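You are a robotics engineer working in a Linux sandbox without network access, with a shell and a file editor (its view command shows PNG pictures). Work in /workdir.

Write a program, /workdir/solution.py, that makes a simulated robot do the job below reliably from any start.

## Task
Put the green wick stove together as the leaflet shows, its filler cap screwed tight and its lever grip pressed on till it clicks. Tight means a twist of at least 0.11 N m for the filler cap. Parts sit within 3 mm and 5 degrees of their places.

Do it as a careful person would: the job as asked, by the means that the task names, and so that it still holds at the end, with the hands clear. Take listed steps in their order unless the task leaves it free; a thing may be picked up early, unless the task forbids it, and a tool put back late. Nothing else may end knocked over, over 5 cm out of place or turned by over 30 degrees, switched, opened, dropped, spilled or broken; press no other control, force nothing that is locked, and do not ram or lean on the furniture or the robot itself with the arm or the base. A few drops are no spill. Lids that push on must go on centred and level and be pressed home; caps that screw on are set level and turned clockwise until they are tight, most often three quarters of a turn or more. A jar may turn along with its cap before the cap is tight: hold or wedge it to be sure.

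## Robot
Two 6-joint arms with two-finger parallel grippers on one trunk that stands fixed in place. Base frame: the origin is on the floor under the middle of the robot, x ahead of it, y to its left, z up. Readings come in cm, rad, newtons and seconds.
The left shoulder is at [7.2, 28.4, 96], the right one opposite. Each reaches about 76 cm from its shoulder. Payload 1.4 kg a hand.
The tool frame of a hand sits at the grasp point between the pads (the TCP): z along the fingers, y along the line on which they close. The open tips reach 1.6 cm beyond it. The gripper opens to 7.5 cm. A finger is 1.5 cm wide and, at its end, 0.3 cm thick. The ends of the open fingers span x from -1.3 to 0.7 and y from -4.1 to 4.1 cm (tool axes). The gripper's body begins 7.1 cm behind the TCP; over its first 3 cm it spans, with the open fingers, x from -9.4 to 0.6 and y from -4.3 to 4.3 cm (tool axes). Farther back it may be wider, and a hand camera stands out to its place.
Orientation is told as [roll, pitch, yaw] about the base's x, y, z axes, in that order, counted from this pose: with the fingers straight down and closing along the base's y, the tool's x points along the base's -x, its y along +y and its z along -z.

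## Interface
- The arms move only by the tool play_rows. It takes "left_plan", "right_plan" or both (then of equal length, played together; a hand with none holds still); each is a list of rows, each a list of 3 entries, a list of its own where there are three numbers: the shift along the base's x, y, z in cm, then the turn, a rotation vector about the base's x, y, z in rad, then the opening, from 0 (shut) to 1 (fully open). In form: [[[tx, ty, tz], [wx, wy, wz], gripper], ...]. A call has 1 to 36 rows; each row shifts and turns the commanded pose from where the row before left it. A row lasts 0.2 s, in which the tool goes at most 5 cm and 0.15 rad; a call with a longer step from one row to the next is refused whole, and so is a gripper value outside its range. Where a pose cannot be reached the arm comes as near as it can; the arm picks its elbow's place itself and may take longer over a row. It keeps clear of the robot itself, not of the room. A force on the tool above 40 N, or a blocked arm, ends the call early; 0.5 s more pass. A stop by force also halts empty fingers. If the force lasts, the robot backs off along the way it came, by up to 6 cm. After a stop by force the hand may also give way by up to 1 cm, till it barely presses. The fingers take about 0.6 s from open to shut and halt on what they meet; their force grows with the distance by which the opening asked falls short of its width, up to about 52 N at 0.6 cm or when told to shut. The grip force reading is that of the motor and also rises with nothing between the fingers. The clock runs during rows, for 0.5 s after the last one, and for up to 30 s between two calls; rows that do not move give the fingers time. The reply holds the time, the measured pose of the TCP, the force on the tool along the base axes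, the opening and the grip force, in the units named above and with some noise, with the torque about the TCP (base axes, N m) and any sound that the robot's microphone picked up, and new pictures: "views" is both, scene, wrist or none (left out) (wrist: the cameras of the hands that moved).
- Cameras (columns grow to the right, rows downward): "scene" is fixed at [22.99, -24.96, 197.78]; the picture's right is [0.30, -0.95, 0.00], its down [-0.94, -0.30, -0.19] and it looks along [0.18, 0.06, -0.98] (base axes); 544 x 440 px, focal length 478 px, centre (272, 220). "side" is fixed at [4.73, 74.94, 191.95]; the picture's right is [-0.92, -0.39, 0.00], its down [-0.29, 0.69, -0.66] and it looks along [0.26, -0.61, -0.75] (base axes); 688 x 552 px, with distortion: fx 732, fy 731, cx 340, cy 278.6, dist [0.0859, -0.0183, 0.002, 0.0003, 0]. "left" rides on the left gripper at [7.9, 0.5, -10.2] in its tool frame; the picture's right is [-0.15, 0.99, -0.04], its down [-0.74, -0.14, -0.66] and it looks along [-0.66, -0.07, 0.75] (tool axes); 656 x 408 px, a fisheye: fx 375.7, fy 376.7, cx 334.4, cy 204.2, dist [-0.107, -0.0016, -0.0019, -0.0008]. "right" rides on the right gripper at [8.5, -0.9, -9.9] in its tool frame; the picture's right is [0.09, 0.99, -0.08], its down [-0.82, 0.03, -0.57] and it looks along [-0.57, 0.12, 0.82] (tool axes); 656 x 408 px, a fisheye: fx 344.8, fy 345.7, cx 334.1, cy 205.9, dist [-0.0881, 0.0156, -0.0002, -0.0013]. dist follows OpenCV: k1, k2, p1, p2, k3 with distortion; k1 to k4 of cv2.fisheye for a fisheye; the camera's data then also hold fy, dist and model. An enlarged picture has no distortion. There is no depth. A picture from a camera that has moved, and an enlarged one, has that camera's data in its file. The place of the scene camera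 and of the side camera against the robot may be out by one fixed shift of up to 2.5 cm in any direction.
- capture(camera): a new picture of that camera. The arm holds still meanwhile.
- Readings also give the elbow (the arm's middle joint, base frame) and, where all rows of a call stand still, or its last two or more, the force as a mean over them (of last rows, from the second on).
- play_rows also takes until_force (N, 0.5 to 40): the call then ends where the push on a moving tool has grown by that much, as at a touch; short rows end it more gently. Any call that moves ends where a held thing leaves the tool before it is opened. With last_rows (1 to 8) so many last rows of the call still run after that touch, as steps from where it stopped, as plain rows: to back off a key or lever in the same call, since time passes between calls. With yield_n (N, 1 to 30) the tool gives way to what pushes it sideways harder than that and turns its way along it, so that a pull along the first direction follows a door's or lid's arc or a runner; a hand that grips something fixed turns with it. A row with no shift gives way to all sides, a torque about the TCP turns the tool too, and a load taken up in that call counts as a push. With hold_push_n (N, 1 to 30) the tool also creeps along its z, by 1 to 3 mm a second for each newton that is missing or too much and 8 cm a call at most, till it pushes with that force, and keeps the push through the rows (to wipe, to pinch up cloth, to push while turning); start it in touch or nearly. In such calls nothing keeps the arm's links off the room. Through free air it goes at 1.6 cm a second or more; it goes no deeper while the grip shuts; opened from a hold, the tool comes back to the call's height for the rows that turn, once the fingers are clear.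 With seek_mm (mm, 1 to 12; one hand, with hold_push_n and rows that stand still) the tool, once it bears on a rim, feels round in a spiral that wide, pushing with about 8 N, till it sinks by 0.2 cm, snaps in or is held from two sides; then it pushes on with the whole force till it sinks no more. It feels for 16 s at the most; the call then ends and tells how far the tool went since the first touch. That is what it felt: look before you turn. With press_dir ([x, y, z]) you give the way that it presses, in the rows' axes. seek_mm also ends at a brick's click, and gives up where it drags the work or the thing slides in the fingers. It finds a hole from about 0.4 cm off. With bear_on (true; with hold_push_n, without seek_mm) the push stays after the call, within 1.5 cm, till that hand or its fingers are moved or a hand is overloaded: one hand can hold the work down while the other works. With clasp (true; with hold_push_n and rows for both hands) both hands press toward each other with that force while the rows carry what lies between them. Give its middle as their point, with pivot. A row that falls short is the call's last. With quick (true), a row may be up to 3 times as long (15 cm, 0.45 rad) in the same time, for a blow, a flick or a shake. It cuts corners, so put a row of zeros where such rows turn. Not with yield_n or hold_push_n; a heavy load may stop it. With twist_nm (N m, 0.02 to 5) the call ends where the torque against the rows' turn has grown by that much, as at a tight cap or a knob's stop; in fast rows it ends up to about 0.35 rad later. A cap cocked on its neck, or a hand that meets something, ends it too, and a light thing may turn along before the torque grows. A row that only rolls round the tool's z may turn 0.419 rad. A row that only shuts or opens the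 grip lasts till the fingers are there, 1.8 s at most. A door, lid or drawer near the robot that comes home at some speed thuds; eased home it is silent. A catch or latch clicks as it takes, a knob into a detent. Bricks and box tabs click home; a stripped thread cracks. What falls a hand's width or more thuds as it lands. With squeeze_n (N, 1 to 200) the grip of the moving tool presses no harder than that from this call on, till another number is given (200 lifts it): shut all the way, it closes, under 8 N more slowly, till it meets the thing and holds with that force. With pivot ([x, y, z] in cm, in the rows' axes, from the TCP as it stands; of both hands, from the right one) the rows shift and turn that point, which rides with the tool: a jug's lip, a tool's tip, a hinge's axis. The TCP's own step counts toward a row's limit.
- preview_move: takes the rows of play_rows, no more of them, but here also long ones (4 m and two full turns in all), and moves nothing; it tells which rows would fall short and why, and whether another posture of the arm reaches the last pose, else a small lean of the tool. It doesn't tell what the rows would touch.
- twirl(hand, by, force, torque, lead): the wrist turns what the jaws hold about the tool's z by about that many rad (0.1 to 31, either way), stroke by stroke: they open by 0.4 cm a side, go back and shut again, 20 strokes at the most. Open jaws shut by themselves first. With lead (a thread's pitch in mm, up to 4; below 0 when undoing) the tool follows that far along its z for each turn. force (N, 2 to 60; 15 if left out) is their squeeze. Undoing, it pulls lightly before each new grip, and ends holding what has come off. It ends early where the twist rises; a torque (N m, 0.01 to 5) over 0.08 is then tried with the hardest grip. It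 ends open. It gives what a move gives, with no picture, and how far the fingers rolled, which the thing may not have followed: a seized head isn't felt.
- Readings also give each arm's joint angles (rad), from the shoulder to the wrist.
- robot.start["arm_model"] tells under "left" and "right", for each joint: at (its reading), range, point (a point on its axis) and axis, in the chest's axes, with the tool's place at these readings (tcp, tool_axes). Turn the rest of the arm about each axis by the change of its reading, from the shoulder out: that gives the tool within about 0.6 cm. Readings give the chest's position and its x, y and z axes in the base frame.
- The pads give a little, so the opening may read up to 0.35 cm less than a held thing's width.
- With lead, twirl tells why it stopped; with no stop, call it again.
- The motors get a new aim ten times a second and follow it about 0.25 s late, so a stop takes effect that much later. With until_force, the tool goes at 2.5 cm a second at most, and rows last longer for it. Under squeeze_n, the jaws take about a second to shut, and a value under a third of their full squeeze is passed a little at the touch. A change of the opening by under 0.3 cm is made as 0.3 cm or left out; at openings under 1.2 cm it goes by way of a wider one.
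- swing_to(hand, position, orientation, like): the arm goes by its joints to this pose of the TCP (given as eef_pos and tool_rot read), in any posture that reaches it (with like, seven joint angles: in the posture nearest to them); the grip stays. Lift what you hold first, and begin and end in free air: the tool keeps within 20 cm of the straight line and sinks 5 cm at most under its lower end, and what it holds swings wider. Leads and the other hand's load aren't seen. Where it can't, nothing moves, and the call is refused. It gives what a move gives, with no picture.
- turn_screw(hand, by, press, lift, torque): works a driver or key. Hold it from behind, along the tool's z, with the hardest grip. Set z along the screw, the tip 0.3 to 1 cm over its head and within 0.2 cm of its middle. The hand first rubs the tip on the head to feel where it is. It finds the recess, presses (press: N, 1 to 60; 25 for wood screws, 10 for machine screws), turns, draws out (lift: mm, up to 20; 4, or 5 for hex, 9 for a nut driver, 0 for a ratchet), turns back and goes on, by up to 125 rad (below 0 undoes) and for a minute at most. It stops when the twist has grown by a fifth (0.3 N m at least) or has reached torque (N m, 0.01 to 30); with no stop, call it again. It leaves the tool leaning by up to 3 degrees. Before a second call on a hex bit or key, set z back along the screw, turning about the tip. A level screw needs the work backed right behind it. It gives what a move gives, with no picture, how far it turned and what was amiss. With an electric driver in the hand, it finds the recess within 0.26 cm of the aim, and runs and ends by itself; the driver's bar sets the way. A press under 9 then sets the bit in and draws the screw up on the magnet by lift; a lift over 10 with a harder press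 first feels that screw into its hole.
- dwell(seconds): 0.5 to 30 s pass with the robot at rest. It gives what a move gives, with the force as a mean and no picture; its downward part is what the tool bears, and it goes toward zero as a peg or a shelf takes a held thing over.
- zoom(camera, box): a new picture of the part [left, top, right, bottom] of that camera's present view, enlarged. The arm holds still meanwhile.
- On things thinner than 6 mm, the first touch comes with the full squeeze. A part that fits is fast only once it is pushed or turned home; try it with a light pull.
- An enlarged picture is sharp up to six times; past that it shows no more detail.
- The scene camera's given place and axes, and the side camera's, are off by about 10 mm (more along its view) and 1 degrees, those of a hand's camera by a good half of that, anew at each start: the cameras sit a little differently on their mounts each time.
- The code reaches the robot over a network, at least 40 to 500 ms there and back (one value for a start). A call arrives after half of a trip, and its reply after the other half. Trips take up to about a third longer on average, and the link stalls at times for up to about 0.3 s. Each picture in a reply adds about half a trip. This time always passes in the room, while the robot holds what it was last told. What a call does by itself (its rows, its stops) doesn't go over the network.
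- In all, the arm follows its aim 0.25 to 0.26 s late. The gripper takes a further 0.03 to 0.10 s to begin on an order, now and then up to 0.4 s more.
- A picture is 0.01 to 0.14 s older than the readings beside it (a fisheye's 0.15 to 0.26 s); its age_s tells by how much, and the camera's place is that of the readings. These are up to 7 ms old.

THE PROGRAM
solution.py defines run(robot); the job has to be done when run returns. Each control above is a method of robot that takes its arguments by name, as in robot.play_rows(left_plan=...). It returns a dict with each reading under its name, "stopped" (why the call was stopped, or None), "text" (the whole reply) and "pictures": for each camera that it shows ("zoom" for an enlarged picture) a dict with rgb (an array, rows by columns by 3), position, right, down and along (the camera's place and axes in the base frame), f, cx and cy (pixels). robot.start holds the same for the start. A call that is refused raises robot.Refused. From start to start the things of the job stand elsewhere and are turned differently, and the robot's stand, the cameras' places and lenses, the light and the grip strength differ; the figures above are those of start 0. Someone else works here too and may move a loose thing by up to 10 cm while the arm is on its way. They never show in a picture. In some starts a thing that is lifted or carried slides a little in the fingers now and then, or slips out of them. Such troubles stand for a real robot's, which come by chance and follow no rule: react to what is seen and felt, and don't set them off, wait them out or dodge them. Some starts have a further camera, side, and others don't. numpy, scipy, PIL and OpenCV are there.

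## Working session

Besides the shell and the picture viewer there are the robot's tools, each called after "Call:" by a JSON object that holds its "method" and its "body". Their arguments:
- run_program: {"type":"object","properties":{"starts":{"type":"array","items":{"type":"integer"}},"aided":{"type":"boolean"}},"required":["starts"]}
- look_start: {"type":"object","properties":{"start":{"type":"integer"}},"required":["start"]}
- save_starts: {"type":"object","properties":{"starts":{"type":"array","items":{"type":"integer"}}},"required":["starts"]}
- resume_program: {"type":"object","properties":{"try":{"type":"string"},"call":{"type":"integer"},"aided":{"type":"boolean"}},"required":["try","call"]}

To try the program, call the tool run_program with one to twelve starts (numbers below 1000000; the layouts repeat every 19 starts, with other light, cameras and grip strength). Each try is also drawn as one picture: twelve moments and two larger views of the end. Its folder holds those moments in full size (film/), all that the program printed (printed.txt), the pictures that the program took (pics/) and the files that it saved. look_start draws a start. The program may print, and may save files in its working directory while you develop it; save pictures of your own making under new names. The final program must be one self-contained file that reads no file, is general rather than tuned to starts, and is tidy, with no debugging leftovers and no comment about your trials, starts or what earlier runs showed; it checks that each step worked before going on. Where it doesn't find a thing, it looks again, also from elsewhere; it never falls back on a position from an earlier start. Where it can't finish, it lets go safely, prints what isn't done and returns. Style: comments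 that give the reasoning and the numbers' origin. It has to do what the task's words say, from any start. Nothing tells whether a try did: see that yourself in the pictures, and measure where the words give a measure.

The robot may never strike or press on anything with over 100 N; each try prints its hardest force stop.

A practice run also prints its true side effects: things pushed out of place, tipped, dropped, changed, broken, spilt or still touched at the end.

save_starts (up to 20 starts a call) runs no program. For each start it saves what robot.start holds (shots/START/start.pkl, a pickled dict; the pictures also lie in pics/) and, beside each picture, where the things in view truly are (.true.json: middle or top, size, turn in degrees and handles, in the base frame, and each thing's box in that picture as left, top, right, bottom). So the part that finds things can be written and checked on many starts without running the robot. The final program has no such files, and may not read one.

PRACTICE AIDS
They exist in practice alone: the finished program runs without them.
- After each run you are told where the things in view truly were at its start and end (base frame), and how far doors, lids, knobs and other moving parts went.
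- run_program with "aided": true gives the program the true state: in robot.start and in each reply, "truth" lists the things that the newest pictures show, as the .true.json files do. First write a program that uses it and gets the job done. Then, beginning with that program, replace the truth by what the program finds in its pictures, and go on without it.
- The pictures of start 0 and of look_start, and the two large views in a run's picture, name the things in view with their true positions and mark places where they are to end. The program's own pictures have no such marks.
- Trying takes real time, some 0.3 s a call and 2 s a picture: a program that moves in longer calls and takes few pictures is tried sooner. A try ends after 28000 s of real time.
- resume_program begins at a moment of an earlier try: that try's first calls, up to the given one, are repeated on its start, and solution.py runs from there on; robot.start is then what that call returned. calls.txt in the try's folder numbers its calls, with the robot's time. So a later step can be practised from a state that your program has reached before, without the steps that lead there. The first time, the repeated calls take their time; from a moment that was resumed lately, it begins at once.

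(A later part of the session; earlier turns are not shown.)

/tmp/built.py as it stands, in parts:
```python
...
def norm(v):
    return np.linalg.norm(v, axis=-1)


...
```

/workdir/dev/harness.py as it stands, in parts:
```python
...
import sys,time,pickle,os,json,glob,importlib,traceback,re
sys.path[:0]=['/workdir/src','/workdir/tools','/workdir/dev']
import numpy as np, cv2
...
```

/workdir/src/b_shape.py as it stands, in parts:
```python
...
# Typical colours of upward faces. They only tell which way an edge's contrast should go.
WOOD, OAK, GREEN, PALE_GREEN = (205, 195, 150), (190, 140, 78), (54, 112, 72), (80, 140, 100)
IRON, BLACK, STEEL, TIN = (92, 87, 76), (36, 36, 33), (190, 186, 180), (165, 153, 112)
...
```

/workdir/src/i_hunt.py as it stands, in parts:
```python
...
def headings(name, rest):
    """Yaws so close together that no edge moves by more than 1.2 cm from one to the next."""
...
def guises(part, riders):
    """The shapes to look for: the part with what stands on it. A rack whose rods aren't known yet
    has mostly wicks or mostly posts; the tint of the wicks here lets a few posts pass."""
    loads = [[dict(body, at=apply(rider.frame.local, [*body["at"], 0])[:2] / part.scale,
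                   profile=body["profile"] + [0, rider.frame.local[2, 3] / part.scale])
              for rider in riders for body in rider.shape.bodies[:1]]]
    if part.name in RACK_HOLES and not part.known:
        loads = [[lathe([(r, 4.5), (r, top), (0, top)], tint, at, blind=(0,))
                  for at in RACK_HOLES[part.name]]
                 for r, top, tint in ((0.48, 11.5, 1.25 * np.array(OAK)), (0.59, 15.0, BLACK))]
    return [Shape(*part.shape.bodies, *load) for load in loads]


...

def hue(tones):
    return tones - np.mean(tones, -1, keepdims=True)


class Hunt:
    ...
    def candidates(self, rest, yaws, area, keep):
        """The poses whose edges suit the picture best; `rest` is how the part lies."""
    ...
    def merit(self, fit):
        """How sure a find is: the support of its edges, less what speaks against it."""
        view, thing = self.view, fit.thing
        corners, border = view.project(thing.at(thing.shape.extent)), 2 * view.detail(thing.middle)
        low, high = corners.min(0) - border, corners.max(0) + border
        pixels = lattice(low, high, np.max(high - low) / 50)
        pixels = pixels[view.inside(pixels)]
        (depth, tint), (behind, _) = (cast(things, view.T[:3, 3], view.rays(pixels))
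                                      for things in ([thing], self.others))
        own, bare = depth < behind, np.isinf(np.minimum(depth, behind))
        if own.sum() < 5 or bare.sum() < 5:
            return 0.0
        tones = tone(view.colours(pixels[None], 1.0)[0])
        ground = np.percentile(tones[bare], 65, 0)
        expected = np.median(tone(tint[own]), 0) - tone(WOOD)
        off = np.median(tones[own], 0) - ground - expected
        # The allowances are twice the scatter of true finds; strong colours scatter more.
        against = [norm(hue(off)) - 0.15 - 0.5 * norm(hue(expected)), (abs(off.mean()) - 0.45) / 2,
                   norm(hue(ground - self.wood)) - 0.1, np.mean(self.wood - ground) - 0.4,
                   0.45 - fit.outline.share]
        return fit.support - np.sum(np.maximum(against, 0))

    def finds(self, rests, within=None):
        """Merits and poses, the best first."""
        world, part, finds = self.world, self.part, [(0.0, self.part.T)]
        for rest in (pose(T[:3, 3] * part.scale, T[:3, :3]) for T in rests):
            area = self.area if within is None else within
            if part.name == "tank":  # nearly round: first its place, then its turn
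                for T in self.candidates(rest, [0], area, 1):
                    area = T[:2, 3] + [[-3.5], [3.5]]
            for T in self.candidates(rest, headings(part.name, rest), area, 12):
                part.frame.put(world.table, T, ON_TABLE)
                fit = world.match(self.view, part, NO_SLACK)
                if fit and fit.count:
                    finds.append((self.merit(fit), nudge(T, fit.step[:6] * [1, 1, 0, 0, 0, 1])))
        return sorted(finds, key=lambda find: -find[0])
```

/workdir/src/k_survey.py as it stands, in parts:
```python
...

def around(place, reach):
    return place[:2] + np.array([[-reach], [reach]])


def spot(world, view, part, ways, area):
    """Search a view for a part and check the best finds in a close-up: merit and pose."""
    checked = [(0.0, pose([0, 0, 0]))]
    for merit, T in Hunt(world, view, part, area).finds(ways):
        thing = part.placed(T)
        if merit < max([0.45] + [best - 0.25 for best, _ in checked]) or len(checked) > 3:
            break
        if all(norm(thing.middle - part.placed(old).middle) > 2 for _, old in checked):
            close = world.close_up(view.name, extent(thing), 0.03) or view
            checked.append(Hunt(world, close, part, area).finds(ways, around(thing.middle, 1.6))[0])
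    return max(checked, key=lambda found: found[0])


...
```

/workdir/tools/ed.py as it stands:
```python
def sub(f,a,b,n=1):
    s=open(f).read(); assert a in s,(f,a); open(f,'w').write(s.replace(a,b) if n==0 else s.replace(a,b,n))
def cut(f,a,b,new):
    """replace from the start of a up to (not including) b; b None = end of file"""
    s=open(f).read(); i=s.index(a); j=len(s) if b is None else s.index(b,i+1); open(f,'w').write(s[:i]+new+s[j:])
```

View /workdir/tmp/a.png

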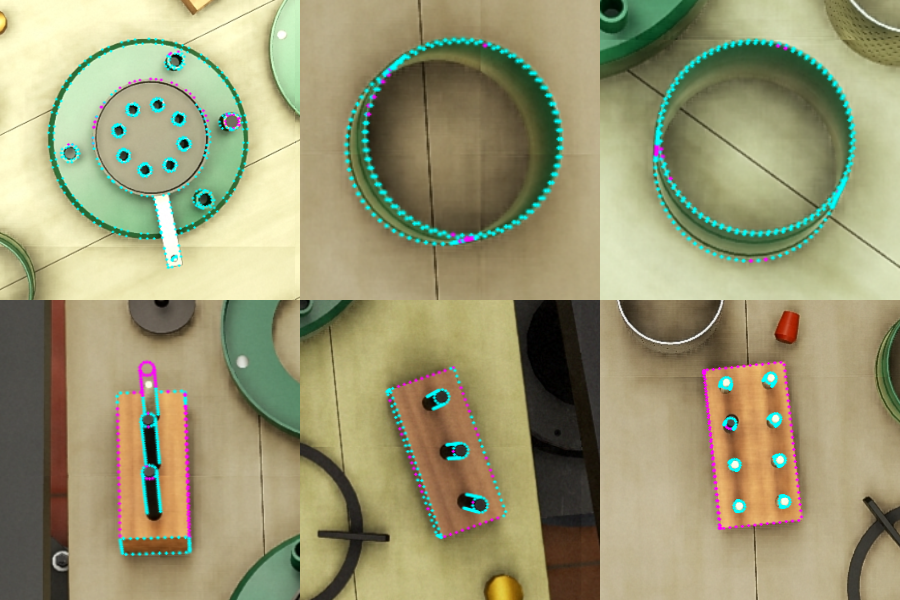

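```bash
cd /workdir && cat > /tmp/e5.py <<'EOF'
import sys; sys.path.insert(0,'/workdir/tools')
from ed import *
sub('src/b_shape.py','(190, 140, 78)','(215, 160, 98)')
f='src/i_hunt.py'
sub(f,'1.25 * np.array(OAK)','1.18 * np.array(OAK)')
sub(f,'''        against = [norm(hue(off)) - 0.15 - 0.5 * norm(hue(expected)), (abs(off.mean()) - 0.45) / 2,
''','''        against = [norm(hue(off)) - 0.15 - 0.5 * norm(hue(expected)),
                   (abs(off.mean()) - 0.4 - 0.3 * abs(expected.mean())) / 2,
''')
sub(f,'''            area = self.area if within is None else within
            if part.name == "tank":  # nearly round: first its place, then its turn
                for T in self.candidates(rest, [0], area, 1):
                    area = T[:2, 3] + [[-3.5], [3.5]]
            for T in self.candidates(rest, headings(part.name, rest), area, 12):
''','''            areas, yaws = [self.area if within is None else within], headings(part.name, rest)
            if part.name == "tank":  # nearly round: first its place, then its turn
                areas = [around(T[:3, 3], 3.5) for T in self.candidates(rest, [0], areas[0], 3)]
            for T in (T for area in areas for T in self.candidates(rest, yaws, area, 12)):
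''')
sub(f,'def hue(','''def around(place, reach):
    return place[:2] + np.array([[-reach], [reach]])


def hue(''')
cut('src/k_survey.py','def around','def spot','')
EOF
python /tmp/e5.py; N="tank,ring,shield,wide sleeve,long rack,short rack,spreader,cap"; (python dev/t_hunt.py "$N" runs/029_start{50,59,46,49,52,54} runs/028_start45 > /tmp/m1.txt 2>&1 &  python dev/t_hunt.py "$N" runs/029_start{55,56,57,58,67} runs/028_start5{1,3} > /tmp/m2.txt 2>&1; wait) ; cat /tmp/m1.txt /tmp/m2.txt | sed 's/0\././g; s/  / /g' | cut -c1-250
```

```text
50 tank .97/.75 ring .87/.22 shiel .94/.69 wide .92/.64 long .82/.59 short .91/.75 sprea .87/.51 cap 1.00/.00
59 tank .67/.19 ring .89/.20 shiel .97/.54 wide .92/.52 long .86/.66 short .95/.63 sprea .84/.81 cap 1.00/.00
46 tank .97/.76 ring .87/.18 shiel .92/.73 wide .93/.52 long .84/.55 short .92/.58 sprea .94/.65 cap 1.00/.54
49 tank .96/.77 ring .83/.13 shiel .91/.65 wide .95/.54 long .88/.59 short .81/.70 sprea .91/.66 cap 1.00/.16
52 tank .98/.78 ring .86/.19 shiel .81/.69 wide .94/.60 long .79/.64 short .76/.68 sprea 1.00/.76 cap 1.00/.00
54 tank .95/.79 ring .86/.15 shiel .96/.77 wide 1.00/.54 long .86/.67 short .98/.71 sprea .93/.56 cap 1.00/.86
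45 tank .95/.75 ring .79/.19 shiel .90/.64 wide .88/.35 long .80/.59 short .84/.66 sprea .96/.64 cap 1.00/.02
55 tank .97/.78 ring .88/.22 shiel .96/.28 wide .99/.52 long .88/.59 short .89/.62 sprea .97/.66 cap 1.00/.41
56 tank .95/.77 ring .86/.03 shiel .95/.27 wide .96/.39 long .83/.55 short .84/.67 sprea .94/.57 cap 1.00/.33
57 tank .93/.78 ring .84/.19 shiel .85/.30 wide .93/.42 long .85/.62 short .81/.68 sprea .88/.47 cap .71/.35
58 tank .96/.78 ring .87/.18 shiel .76/.72 wide .89/.48 long .95/.71 short .86/.63 sprea .95/.73 cap .94/.29
67 tank .94/.76 ring .88/.19 shiel .90/.75 wide .97/.54 long .82/.64 short .91/.65 sprea .94/.59 cap .91/.74
51 tank .97/.79 ring .91/.30 shiel .95/.30 wide .91/.44 long .86/.45 short .94/.68 sprea .89/.48 cap .97/.00
53 tank .96/.79 ring .86/.21 shiel .92/.55 wide .93/.53 long .79/.57 short .96/.68 sprea .91/.64 cap .93/.14
```

```bash
cd /workdir && wc -l src/* && ls runs | tail -30
```

```text
      8 src/HEAD.txt
      0 src/__pycache__
    108 src/a_geom.py
    237 src/b_shape.py
     79 src/c_belief.py
    191 src/d_view.py
     89 src/e_kin.py
     83 src/f_parts.py
    186 src/g_arm.py
    210 src/h_world.py
    146 src/i_hunt.py
    157 src/j_route.py
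    182 src/k_survey.py
    253 src/l_plan.py
    317 src/m_handle.py
    115 src/n_job.py
   2361 totalwc: src/__pycache__: Is a directory
```

```bash
cd /workdir && cat src/HEAD.txt src/k_survey.py src/i_hunt.py
```

```text
"""Puts the wick stove together.

Every part has a measured shape, whose edges are fitted to enlarged pictures. One Kalman filter
takes in all fits and so knows the parts' poses as well as the errors of the cameras and arms.
For each step a grasp is chosen that serves both where the part is and where it belongs, if need
be by way of a stop on the table. One arm carries, the other watches from the side, and the part
is looked at before it is taken, before it goes in, before it is let go and after.
"""
from j_route import *

# ---------------------------------------------------------------------------
# The first look round, and getting to know the robot's own errors
# ---------------------------------------------------------------------------

ANYWHERE = spread([2.5, 2.5, 0.01], [0.001, 0.001, 0.15])
IN_RACK = spread([0.08, 0.08, 0.05], [0.02, 0.02, 0])  # the holes are wider than the rods
SURE = 0.62  # the merit that true finds pass in a close-up


def panorama(world, name):
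    """All that a fixed camera sees, three times as sharp: nine enlarged pictures joined."""
    third = np.array(world.robot.start["pictures"][name]["rgb"].shape[1::-1]) / 3
    tiles = [world.zoom(name, [*third * tile, *third * tile + third]) for tile in np.ndindex(3, 3)]
    f = np.median([tile.f for tile in tiles])
    low = f * np.min([-(tile.centre + 0.5) / tile.f for tile in tiles], 0)
    high = f * np.max([(tile.size - tile.centre - 0.5) / tile.f for tile in tiles], 0)
    width, height = np.round(high - low).astype(int)
    rgb = np.zeros((height, width, 3), np.uint8)
    for tile in tiles:
        placing = np.c_[np.eye(2) * f / tile.f, -low - 0.5 - tile.centre * f / tile.f]
        cv2.warpAffine(np.ascontiguousarray(tile.rgb), placing, (width, height), rgb,
                       borderMode=cv2.BORDER_TRANSPARENT)
    return View(name, dict(rgb=rgb, f=f, cx=-low[0], cy=-low[1]), tiles[0].T)


def spot(world, view, part, ways, area):
    """Search a view for a part and check the best finds in a close-up: merit and pose."""
    checked = [(0.0, pose([0, 0, 0]))]
    for merit, T in Hunt(world, view, part, area).finds(ways):
        thing = part.placed(T)
        if merit < max([0.45] + [best - 0.25 for best, _ in checked]) or len(checked) > 3:
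            break
        if all(norm(thing.middle - part.placed(old).middle) > 2 for _, old in checked):
            close = world.close_up(view.name, extent(thing), 0.03) or view
            checked.append(Hunt(world, close, part, area).finds(ways, around(thing.middle, 1.6))[0])
    return max(checked, key=lambda found: found[0])


def find(world, view, part, ways, area):
    """Look for a part on the table; if it isn't found, its believed place stays."""
    old, riders = part.T, world.on(part.frame)
    shapes = guises(part, riders)
    world.parts = [other for other in world.parts if other not in riders]
    for part.shape in shapes:
        merit, T = spot(world, view, part, ways, area)
        if merit >= SURE:
            break
    part.shape = SHAPES[part.name]
    world.parts += riders
    part.frame.put(world.table, *((T, ANYWHERE) if merit >= SURE else (old, NUDGED)))
    if merit >= SURE and part.name != "leaflet":
        world.look({part: NO_SLACK}, cameras=[view.name])
    return merit >= SURE


def sweep(world):
    """Views of the table from the hands' cameras, for what the fixed ones don't show."""
    for arm in world.arms:
        for y in np.arange(WORK_AREA[0, 1] + 10, WORK_AREA[1, 1], 25):
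            if abs(y - arm.linkage.foot[1, 3]) > 45:
                continue
            target = np.array([WORK_AREA[:, 0].mean(), y, world.level])
            for T in varied(arm, viewpoints(world, arm, target, 6)[0], 2):
                travel(world, arm, T, 5)
                yield world.close_up(arm.side, target + circle(24, 8))
        park(world, arm)


def panoramas(world):
    return (panorama(world, name) for name in ("scene", "side") if name in world.fixed)


def check_cameras(world, tank):
    """Tie the fixed cameras to the tank, and do without a side camera that doesn't show it."""
    for name in world.fixed:
        view = world.close_up(name, extent(tank), 0.06)
        if not world.sight(view, tank, need=0.7) and name == "side":
            del world.cameras[name]


def calibrate(world, arm, tank):
    """The hands are read some degrees off. Views of the tank from many postures tell by what."""
    for turn, T in enumerate(varied(arm, viewpoints(world, arm, tank.middle, 7)[0], 9)):
        travel(world, arm, T, 6)
        view = world.close_up(arm.side, extent(tank), 0.12 if turn < 2 else 0.03)
        # The filter's first steps are too long for its linear model: trust them less.
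        world.belief.fade(arm.play, 0, arm.PLAY * max(1, 4 - turn) ** 2)
        world.sight(view, tank, need=0.7)
        world.belief.fade(arm.play, 0, arm.PLAY)
    park(world, arm)


def fill(world, rack, cameras):
    """Stand a rod in each hole. The three that look the most like posts are taken for them."""
    holes, leads = rack.at(RACK_HOLES[rack.name]), []
    views = [world.close_up(name, np.r_[holes, holes + 15 * UP]) for name in cameras]
    for hole in holes:
        leads.append(0.0)
        for view, name in itertools.product(filter(None, views), RODS):
            thing = Thing(name, SHAPES[name], pose(hole), world.scale)
            outline = Outline(view, thing, world.scenery())
            if len(outline) > 8:
                leads[-1] += np.mean(outline.search(5)[1]) * (1 if name == "post" else -1)
    for hole, lead in zip(holes, leads):
        rod = world.add("wick", rack.frame, pose(hole), IN_RACK)
        rod.known, rod.like_post = True, lead
    for rank, rod in enumerate(sorted(world.named(*RODS), key=lambda rod: -rod.like_post)):
        rod.name = "post" if rank < len(SOCKETS) else "wick"
        rod.shape = SHAPES[rod.name]


def wanted(world):
    """The leaflet is only something to keep clear of; the rest is needed."""
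    return [part for part in world.missing if part.name != "leaflet"]


def search(world, views, any_way=False):
    """Go through views until nothing is missing: resting in its usual way, or in any."""
    for view in filter(None, views) if wanted(world) else ():
        for part in list(world.missing):
            area = WORK_AREA + [35 * (part.name == "leaflet"), 0]
            if not find(world, view, part, rests(part.name)[:None if any_way else 1], area):
                continue
            world.missing.remove(part)
            world.parts.append(part)
            if part.name in RACK_HOLES and not part.known:
                fill(world, part, sorted({view.name, *world.fixed}))
            if part is world.tank and not part.known:
                check_cameras(world, part)
            part.known = True
        if not wanted(world):
            return world.missing.clear()


def survey(world):
    for arm in world.arms:
        park(world, arm)
    names = ["tank", "ring", "stand", "shield", "wide sleeve", "leaflet", "narrow sleeve",
             "long rack", "short rack", "spreader", "grip", "cap"]  # the plainest to see first
    world.missing = [Part(world, name, world.table, np.eye(4), ANYWHERE) for name in names]
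    world.tank = world.missing[0]
    search(world, panoramas(world))
    search(world, itertools.takewhile(lambda _: world.tank in world.missing, sweep(world))
           if world.tank in world.missing else ())
    if world.tank in world.missing:
        raise Trouble("the tank is nowhere to be seen")
    for arm in world.arms:
        calibrate(world, arm, world.tank)
    search(world, sweep(world), any_way=True)
    world.top = ConvexHull(extent(*world.parts)[:, :2]).equations


def lookouts(world):
    """Views to search, the cheapest first."""
    yield from panoramas(world)
    for arm in world.arms:
        park(world, arm)
    yield from panoramas(world)
    yield from sweep(world)


def displaced(world, parts, cameras):
    """Those parts that aren't where they were: a glance at all, a close look at doubtful ones."""
    parts = [part for part in parts if part.name != "leaflet"]
    views = [world.close_up(name, extent(*parts)) for name in cameras if parts]
    for part in parts:
        fits = (world.match(view, part, NO_SLACK) for view in filter(None, views))
        if any(fit and fit.support < 0.55 for fit in fits) and world.look({part: NUDGED}) == [False]:
            yield part


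def take_stock(world):
    """Someone may have moved a thing: see if all is in its place, and look round for what isn't."""
    strays = list(displaced(world, world.on(world.table), ["scene"]))
    for part in strays:
        world.mislay(part)
    if strays or world.mishaps:
        search(world, lookouts(world), any_way=True)
    if world.tank in world.missing:
        raise Trouble("the tank is nowhere to be seen")
from h_world import *

# ---------------------------------------------------------------------------
# Finding things whose place isn't known
# ---------------------------------------------------------------------------

WORK_AREA = np.array([(14.0, -84.0), (80.0, 78.0)])  # what the two arms can reach of a table
VIVID = {"cap": BRASS, "grip": RED}
ON_TABLE = spread([0.7, 0.7, 0.01], [0.001, 0.001, 0.1])


def lying(name):
    """The pose of a round part on its side, over the point that it lies on."""
    shape = SHAPES[name]
    taper = 7 * DEG if name == "grip" else 0
    T = pose(axes=about(1, np.pi / 2 - taper)) @ pose(-shape.middle)
    return shifted(T, -UP * apply(T, shape.extent)[:, 2].min())


def headings(name, rest):
    """Yaws so close together that no edge moves by more than 1.2 cm from one to the next."""
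    standing = abs(rest[2, 2]) > 0.9
    if standing and name not in SYMMETRY:
        return [0.0]
    if name == "leaflet":  # it faces its reader
        return np.arange(-0.35, 0.36, 0.05)
    period = 2 * np.pi / (SYMMETRY[name] if standing else 1 if name in ("grip", "cap") else 2)
    count = int(period * max(SHAPES[name].radius, 2.5) / 1.2) + 1
    return np.arange(count) * period / count


def rests(name):
    """The ways in which a part may rest on the table, the usual one first."""
    ways = [np.eye(4)] + [lying(name)] * (name in ROLLERS)
    return ways[::-1] if name in ("grip", *RODS) else ways


def guises(part, riders):
    """The shapes to look for: the part with what stands on it. A rack whose rods aren't known yet
    has mostly wicks or mostly posts; the tint of the wicks here lets a few posts pass."""
    loads = [[dict(body, at=apply(rider.frame.local, [*body["at"], 0])[:2] / part.scale,
                   profile=body["profile"] + [0, rider.frame.local[2, 3] / part.scale])
              for rider in riders for body in rider.shape.bodies[:1]]]
    if part.name in RACK_HOLES and not part.known:
        loads = [[lathe([(r, 4.5), (r, top), (0, top)], tint, at, blind=(0,))
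                  for at in RACK_HOLES[part.name]]
                 for r, top, tint in ((0.48, 11.5, 1.18 * np.array(OAK)), (0.59, 15.0, BLACK))]
    return [Shape(*part.shape.bodies, *load) for load in loads]


def lattice(low, high, gap):
    return np.stack(np.meshgrid(*map(np.arange, low, high, [gap, gap])), -1).reshape(-1, 2)


def around(place, reach):
    return place[:2] + np.array([[-reach], [reach]])


def hue(tones):
    return tones - np.mean(tones, -1, keepdims=True)


class Hunt:
    """The search of one view for a part that rests on the table somewhere in an area."""

    def __init__(self, world, view, part, area):
        self.world, self.view, self.part, self.area = world, view, part, area
        view.T, self.others = world.cameras[view.name].T, world.scenery(part)
        places = self.open_places(area, 3.0, 0.0)
        self.wood = np.median(self.tones(places), 0) if len(places) else tone(WOOD)

    def tones(self, places):
        return tone(self.view.colours(self.view.project(places)[None], 1.4)[0])

    def open_places(self, area, gap, height):
        """Places so high over the table that are in the picture and not behind a known thing."""
        places = np.insert(lattice(*area, gap), 2, self.world.level + height, 1)
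        places, eye = places[self.view.inside(self.view.project(places))], self.view.T[:3, 3]
        return places[cast(self.others, eye, places - eye)[0] > 1]

    def candidates(self, rest, yaws, area, keep):
        """The poses whose edges suit the picture best; `rest` is how the part lies."""
        view, part, found = self.view, self.part, []
        tiles = np.ceil((area[1] - area[0]) / 24).astype(int)
        size = (area[1] - area[0]) / tiles
        middle = part.placed(rest).middle
        for tile in np.ndindex(*tiles):
            places = self.open_places(area[0] + size * (np.array(tile) + [[0], [1]]), 0.55, middle[2])
            if part.name in VIVID and len(places):
                own = hue(tone(VIVID[part.name]) - tone(WOOD))
                places = places[hue(self.tones(places) - self.wood) @ own > 0.35 * own @ own]
            for yaw in yaws if len(places) else ():
                T = upright(places.mean(0) - UP * middle[2], yaw) @ pose(-middle * [1, 1, 0]) @ rest
                outline = Outline(view, part.placed(T), [], 0.35 * view.detail(T[:3, 3]), most=100)
                if len(outline) < 12:
                    continue
                poses = shifted(T, places - places.mean(0))
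                poses = poses[np.argsort(-outline.scores(poses, 17))[:200]]
                scores = outline.scores(poses, 100)
                for _ in range(3):
                    best = poses[scores.argmax()]
                    found.append((scores.max(), best))
                    scores = scores * (norm(poses[:, :3, 3] - best[:3, 3]) > 1.5)
        chosen = []
        for _, T in sorted(found, key=lambda item: -item[0]):
            rivals = sum(norm(T[:3, 3] - other[:3, 3]) < 2.5 for other in chosen)
            if len(chosen) < keep and rivals < min(len(yaws), 4):
                chosen.append(T)
        return chosen

    def merit(self, fit):
        """How sure a find is: the support of its edges, less what speaks against it."""
        view, thing = self.view, fit.thing
        corners, border = view.project(thing.at(thing.shape.extent)), 2 * view.detail(thing.middle)
        low, high = corners.min(0) - border, corners.max(0) + border
        pixels = lattice(low, high, np.max(high - low) / 50)
        pixels = pixels[view.inside(pixels)]
        (depth, tint), (behind, _) = (cast(things, view.T[:3, 3], view.rays(pixels))
                                      for things in ([thing], self.others))
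        own, bare = depth < behind, np.isinf(np.minimum(depth, behind))
        if own.sum() < 5 or bare.sum() < 5:
            return 0.0
        tones = tone(view.colours(pixels[None], 1.0)[0])
        ground = np.percentile(tones[bare], 65, 0)
        expected = np.median(tone(tint[own]), 0) - tone(WOOD)
        off = np.median(tones[own], 0) - ground - expected
        # The allowances are twice the scatter of true finds; strong colours scatter more.
        against = [norm(hue(off)) - 0.15 - 0.5 * norm(hue(expected)),
                   (abs(off.mean()) - 0.4 - 0.3 * abs(expected.mean())) / 2,
                   norm(hue(ground - self.wood)) - 0.1, np.mean(self.wood - ground) - 0.4,
                   0.45 - fit.outline.share]
        return fit.support - np.sum(np.maximum(against, 0))

    def finds(self, rests, within=None):
        """Merits and poses, the best first."""
        world, part, finds = self.world, self.part, [(0.0, self.part.T)]
        for rest in (pose(T[:3, 3] * part.scale, T[:3, :3]) for T in rests):
            areas, yaws = [self.area if within is None else within], headings(part.name, rest)
            if part.name == "tank":  # nearly round: first its place, then its turn
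                areas = [around(T[:3, 3], 3.5) for T in self.candidates(rest, [0], areas[0], 3)]
            for T in (T for area in areas for T in self.candidates(rest, yaws, area, 12)):
                part.frame.put(world.table, T, ON_TABLE)
                fit = world.match(self.view, part, NO_SLACK)
                if fit and fit.count:
                    finds.append((self.merit(fit), nudge(T, fit.step[:6] * [1, 1, 0, 0, 0, 1])))
        return sorted(finds, key=lambda find: -find[0])
```

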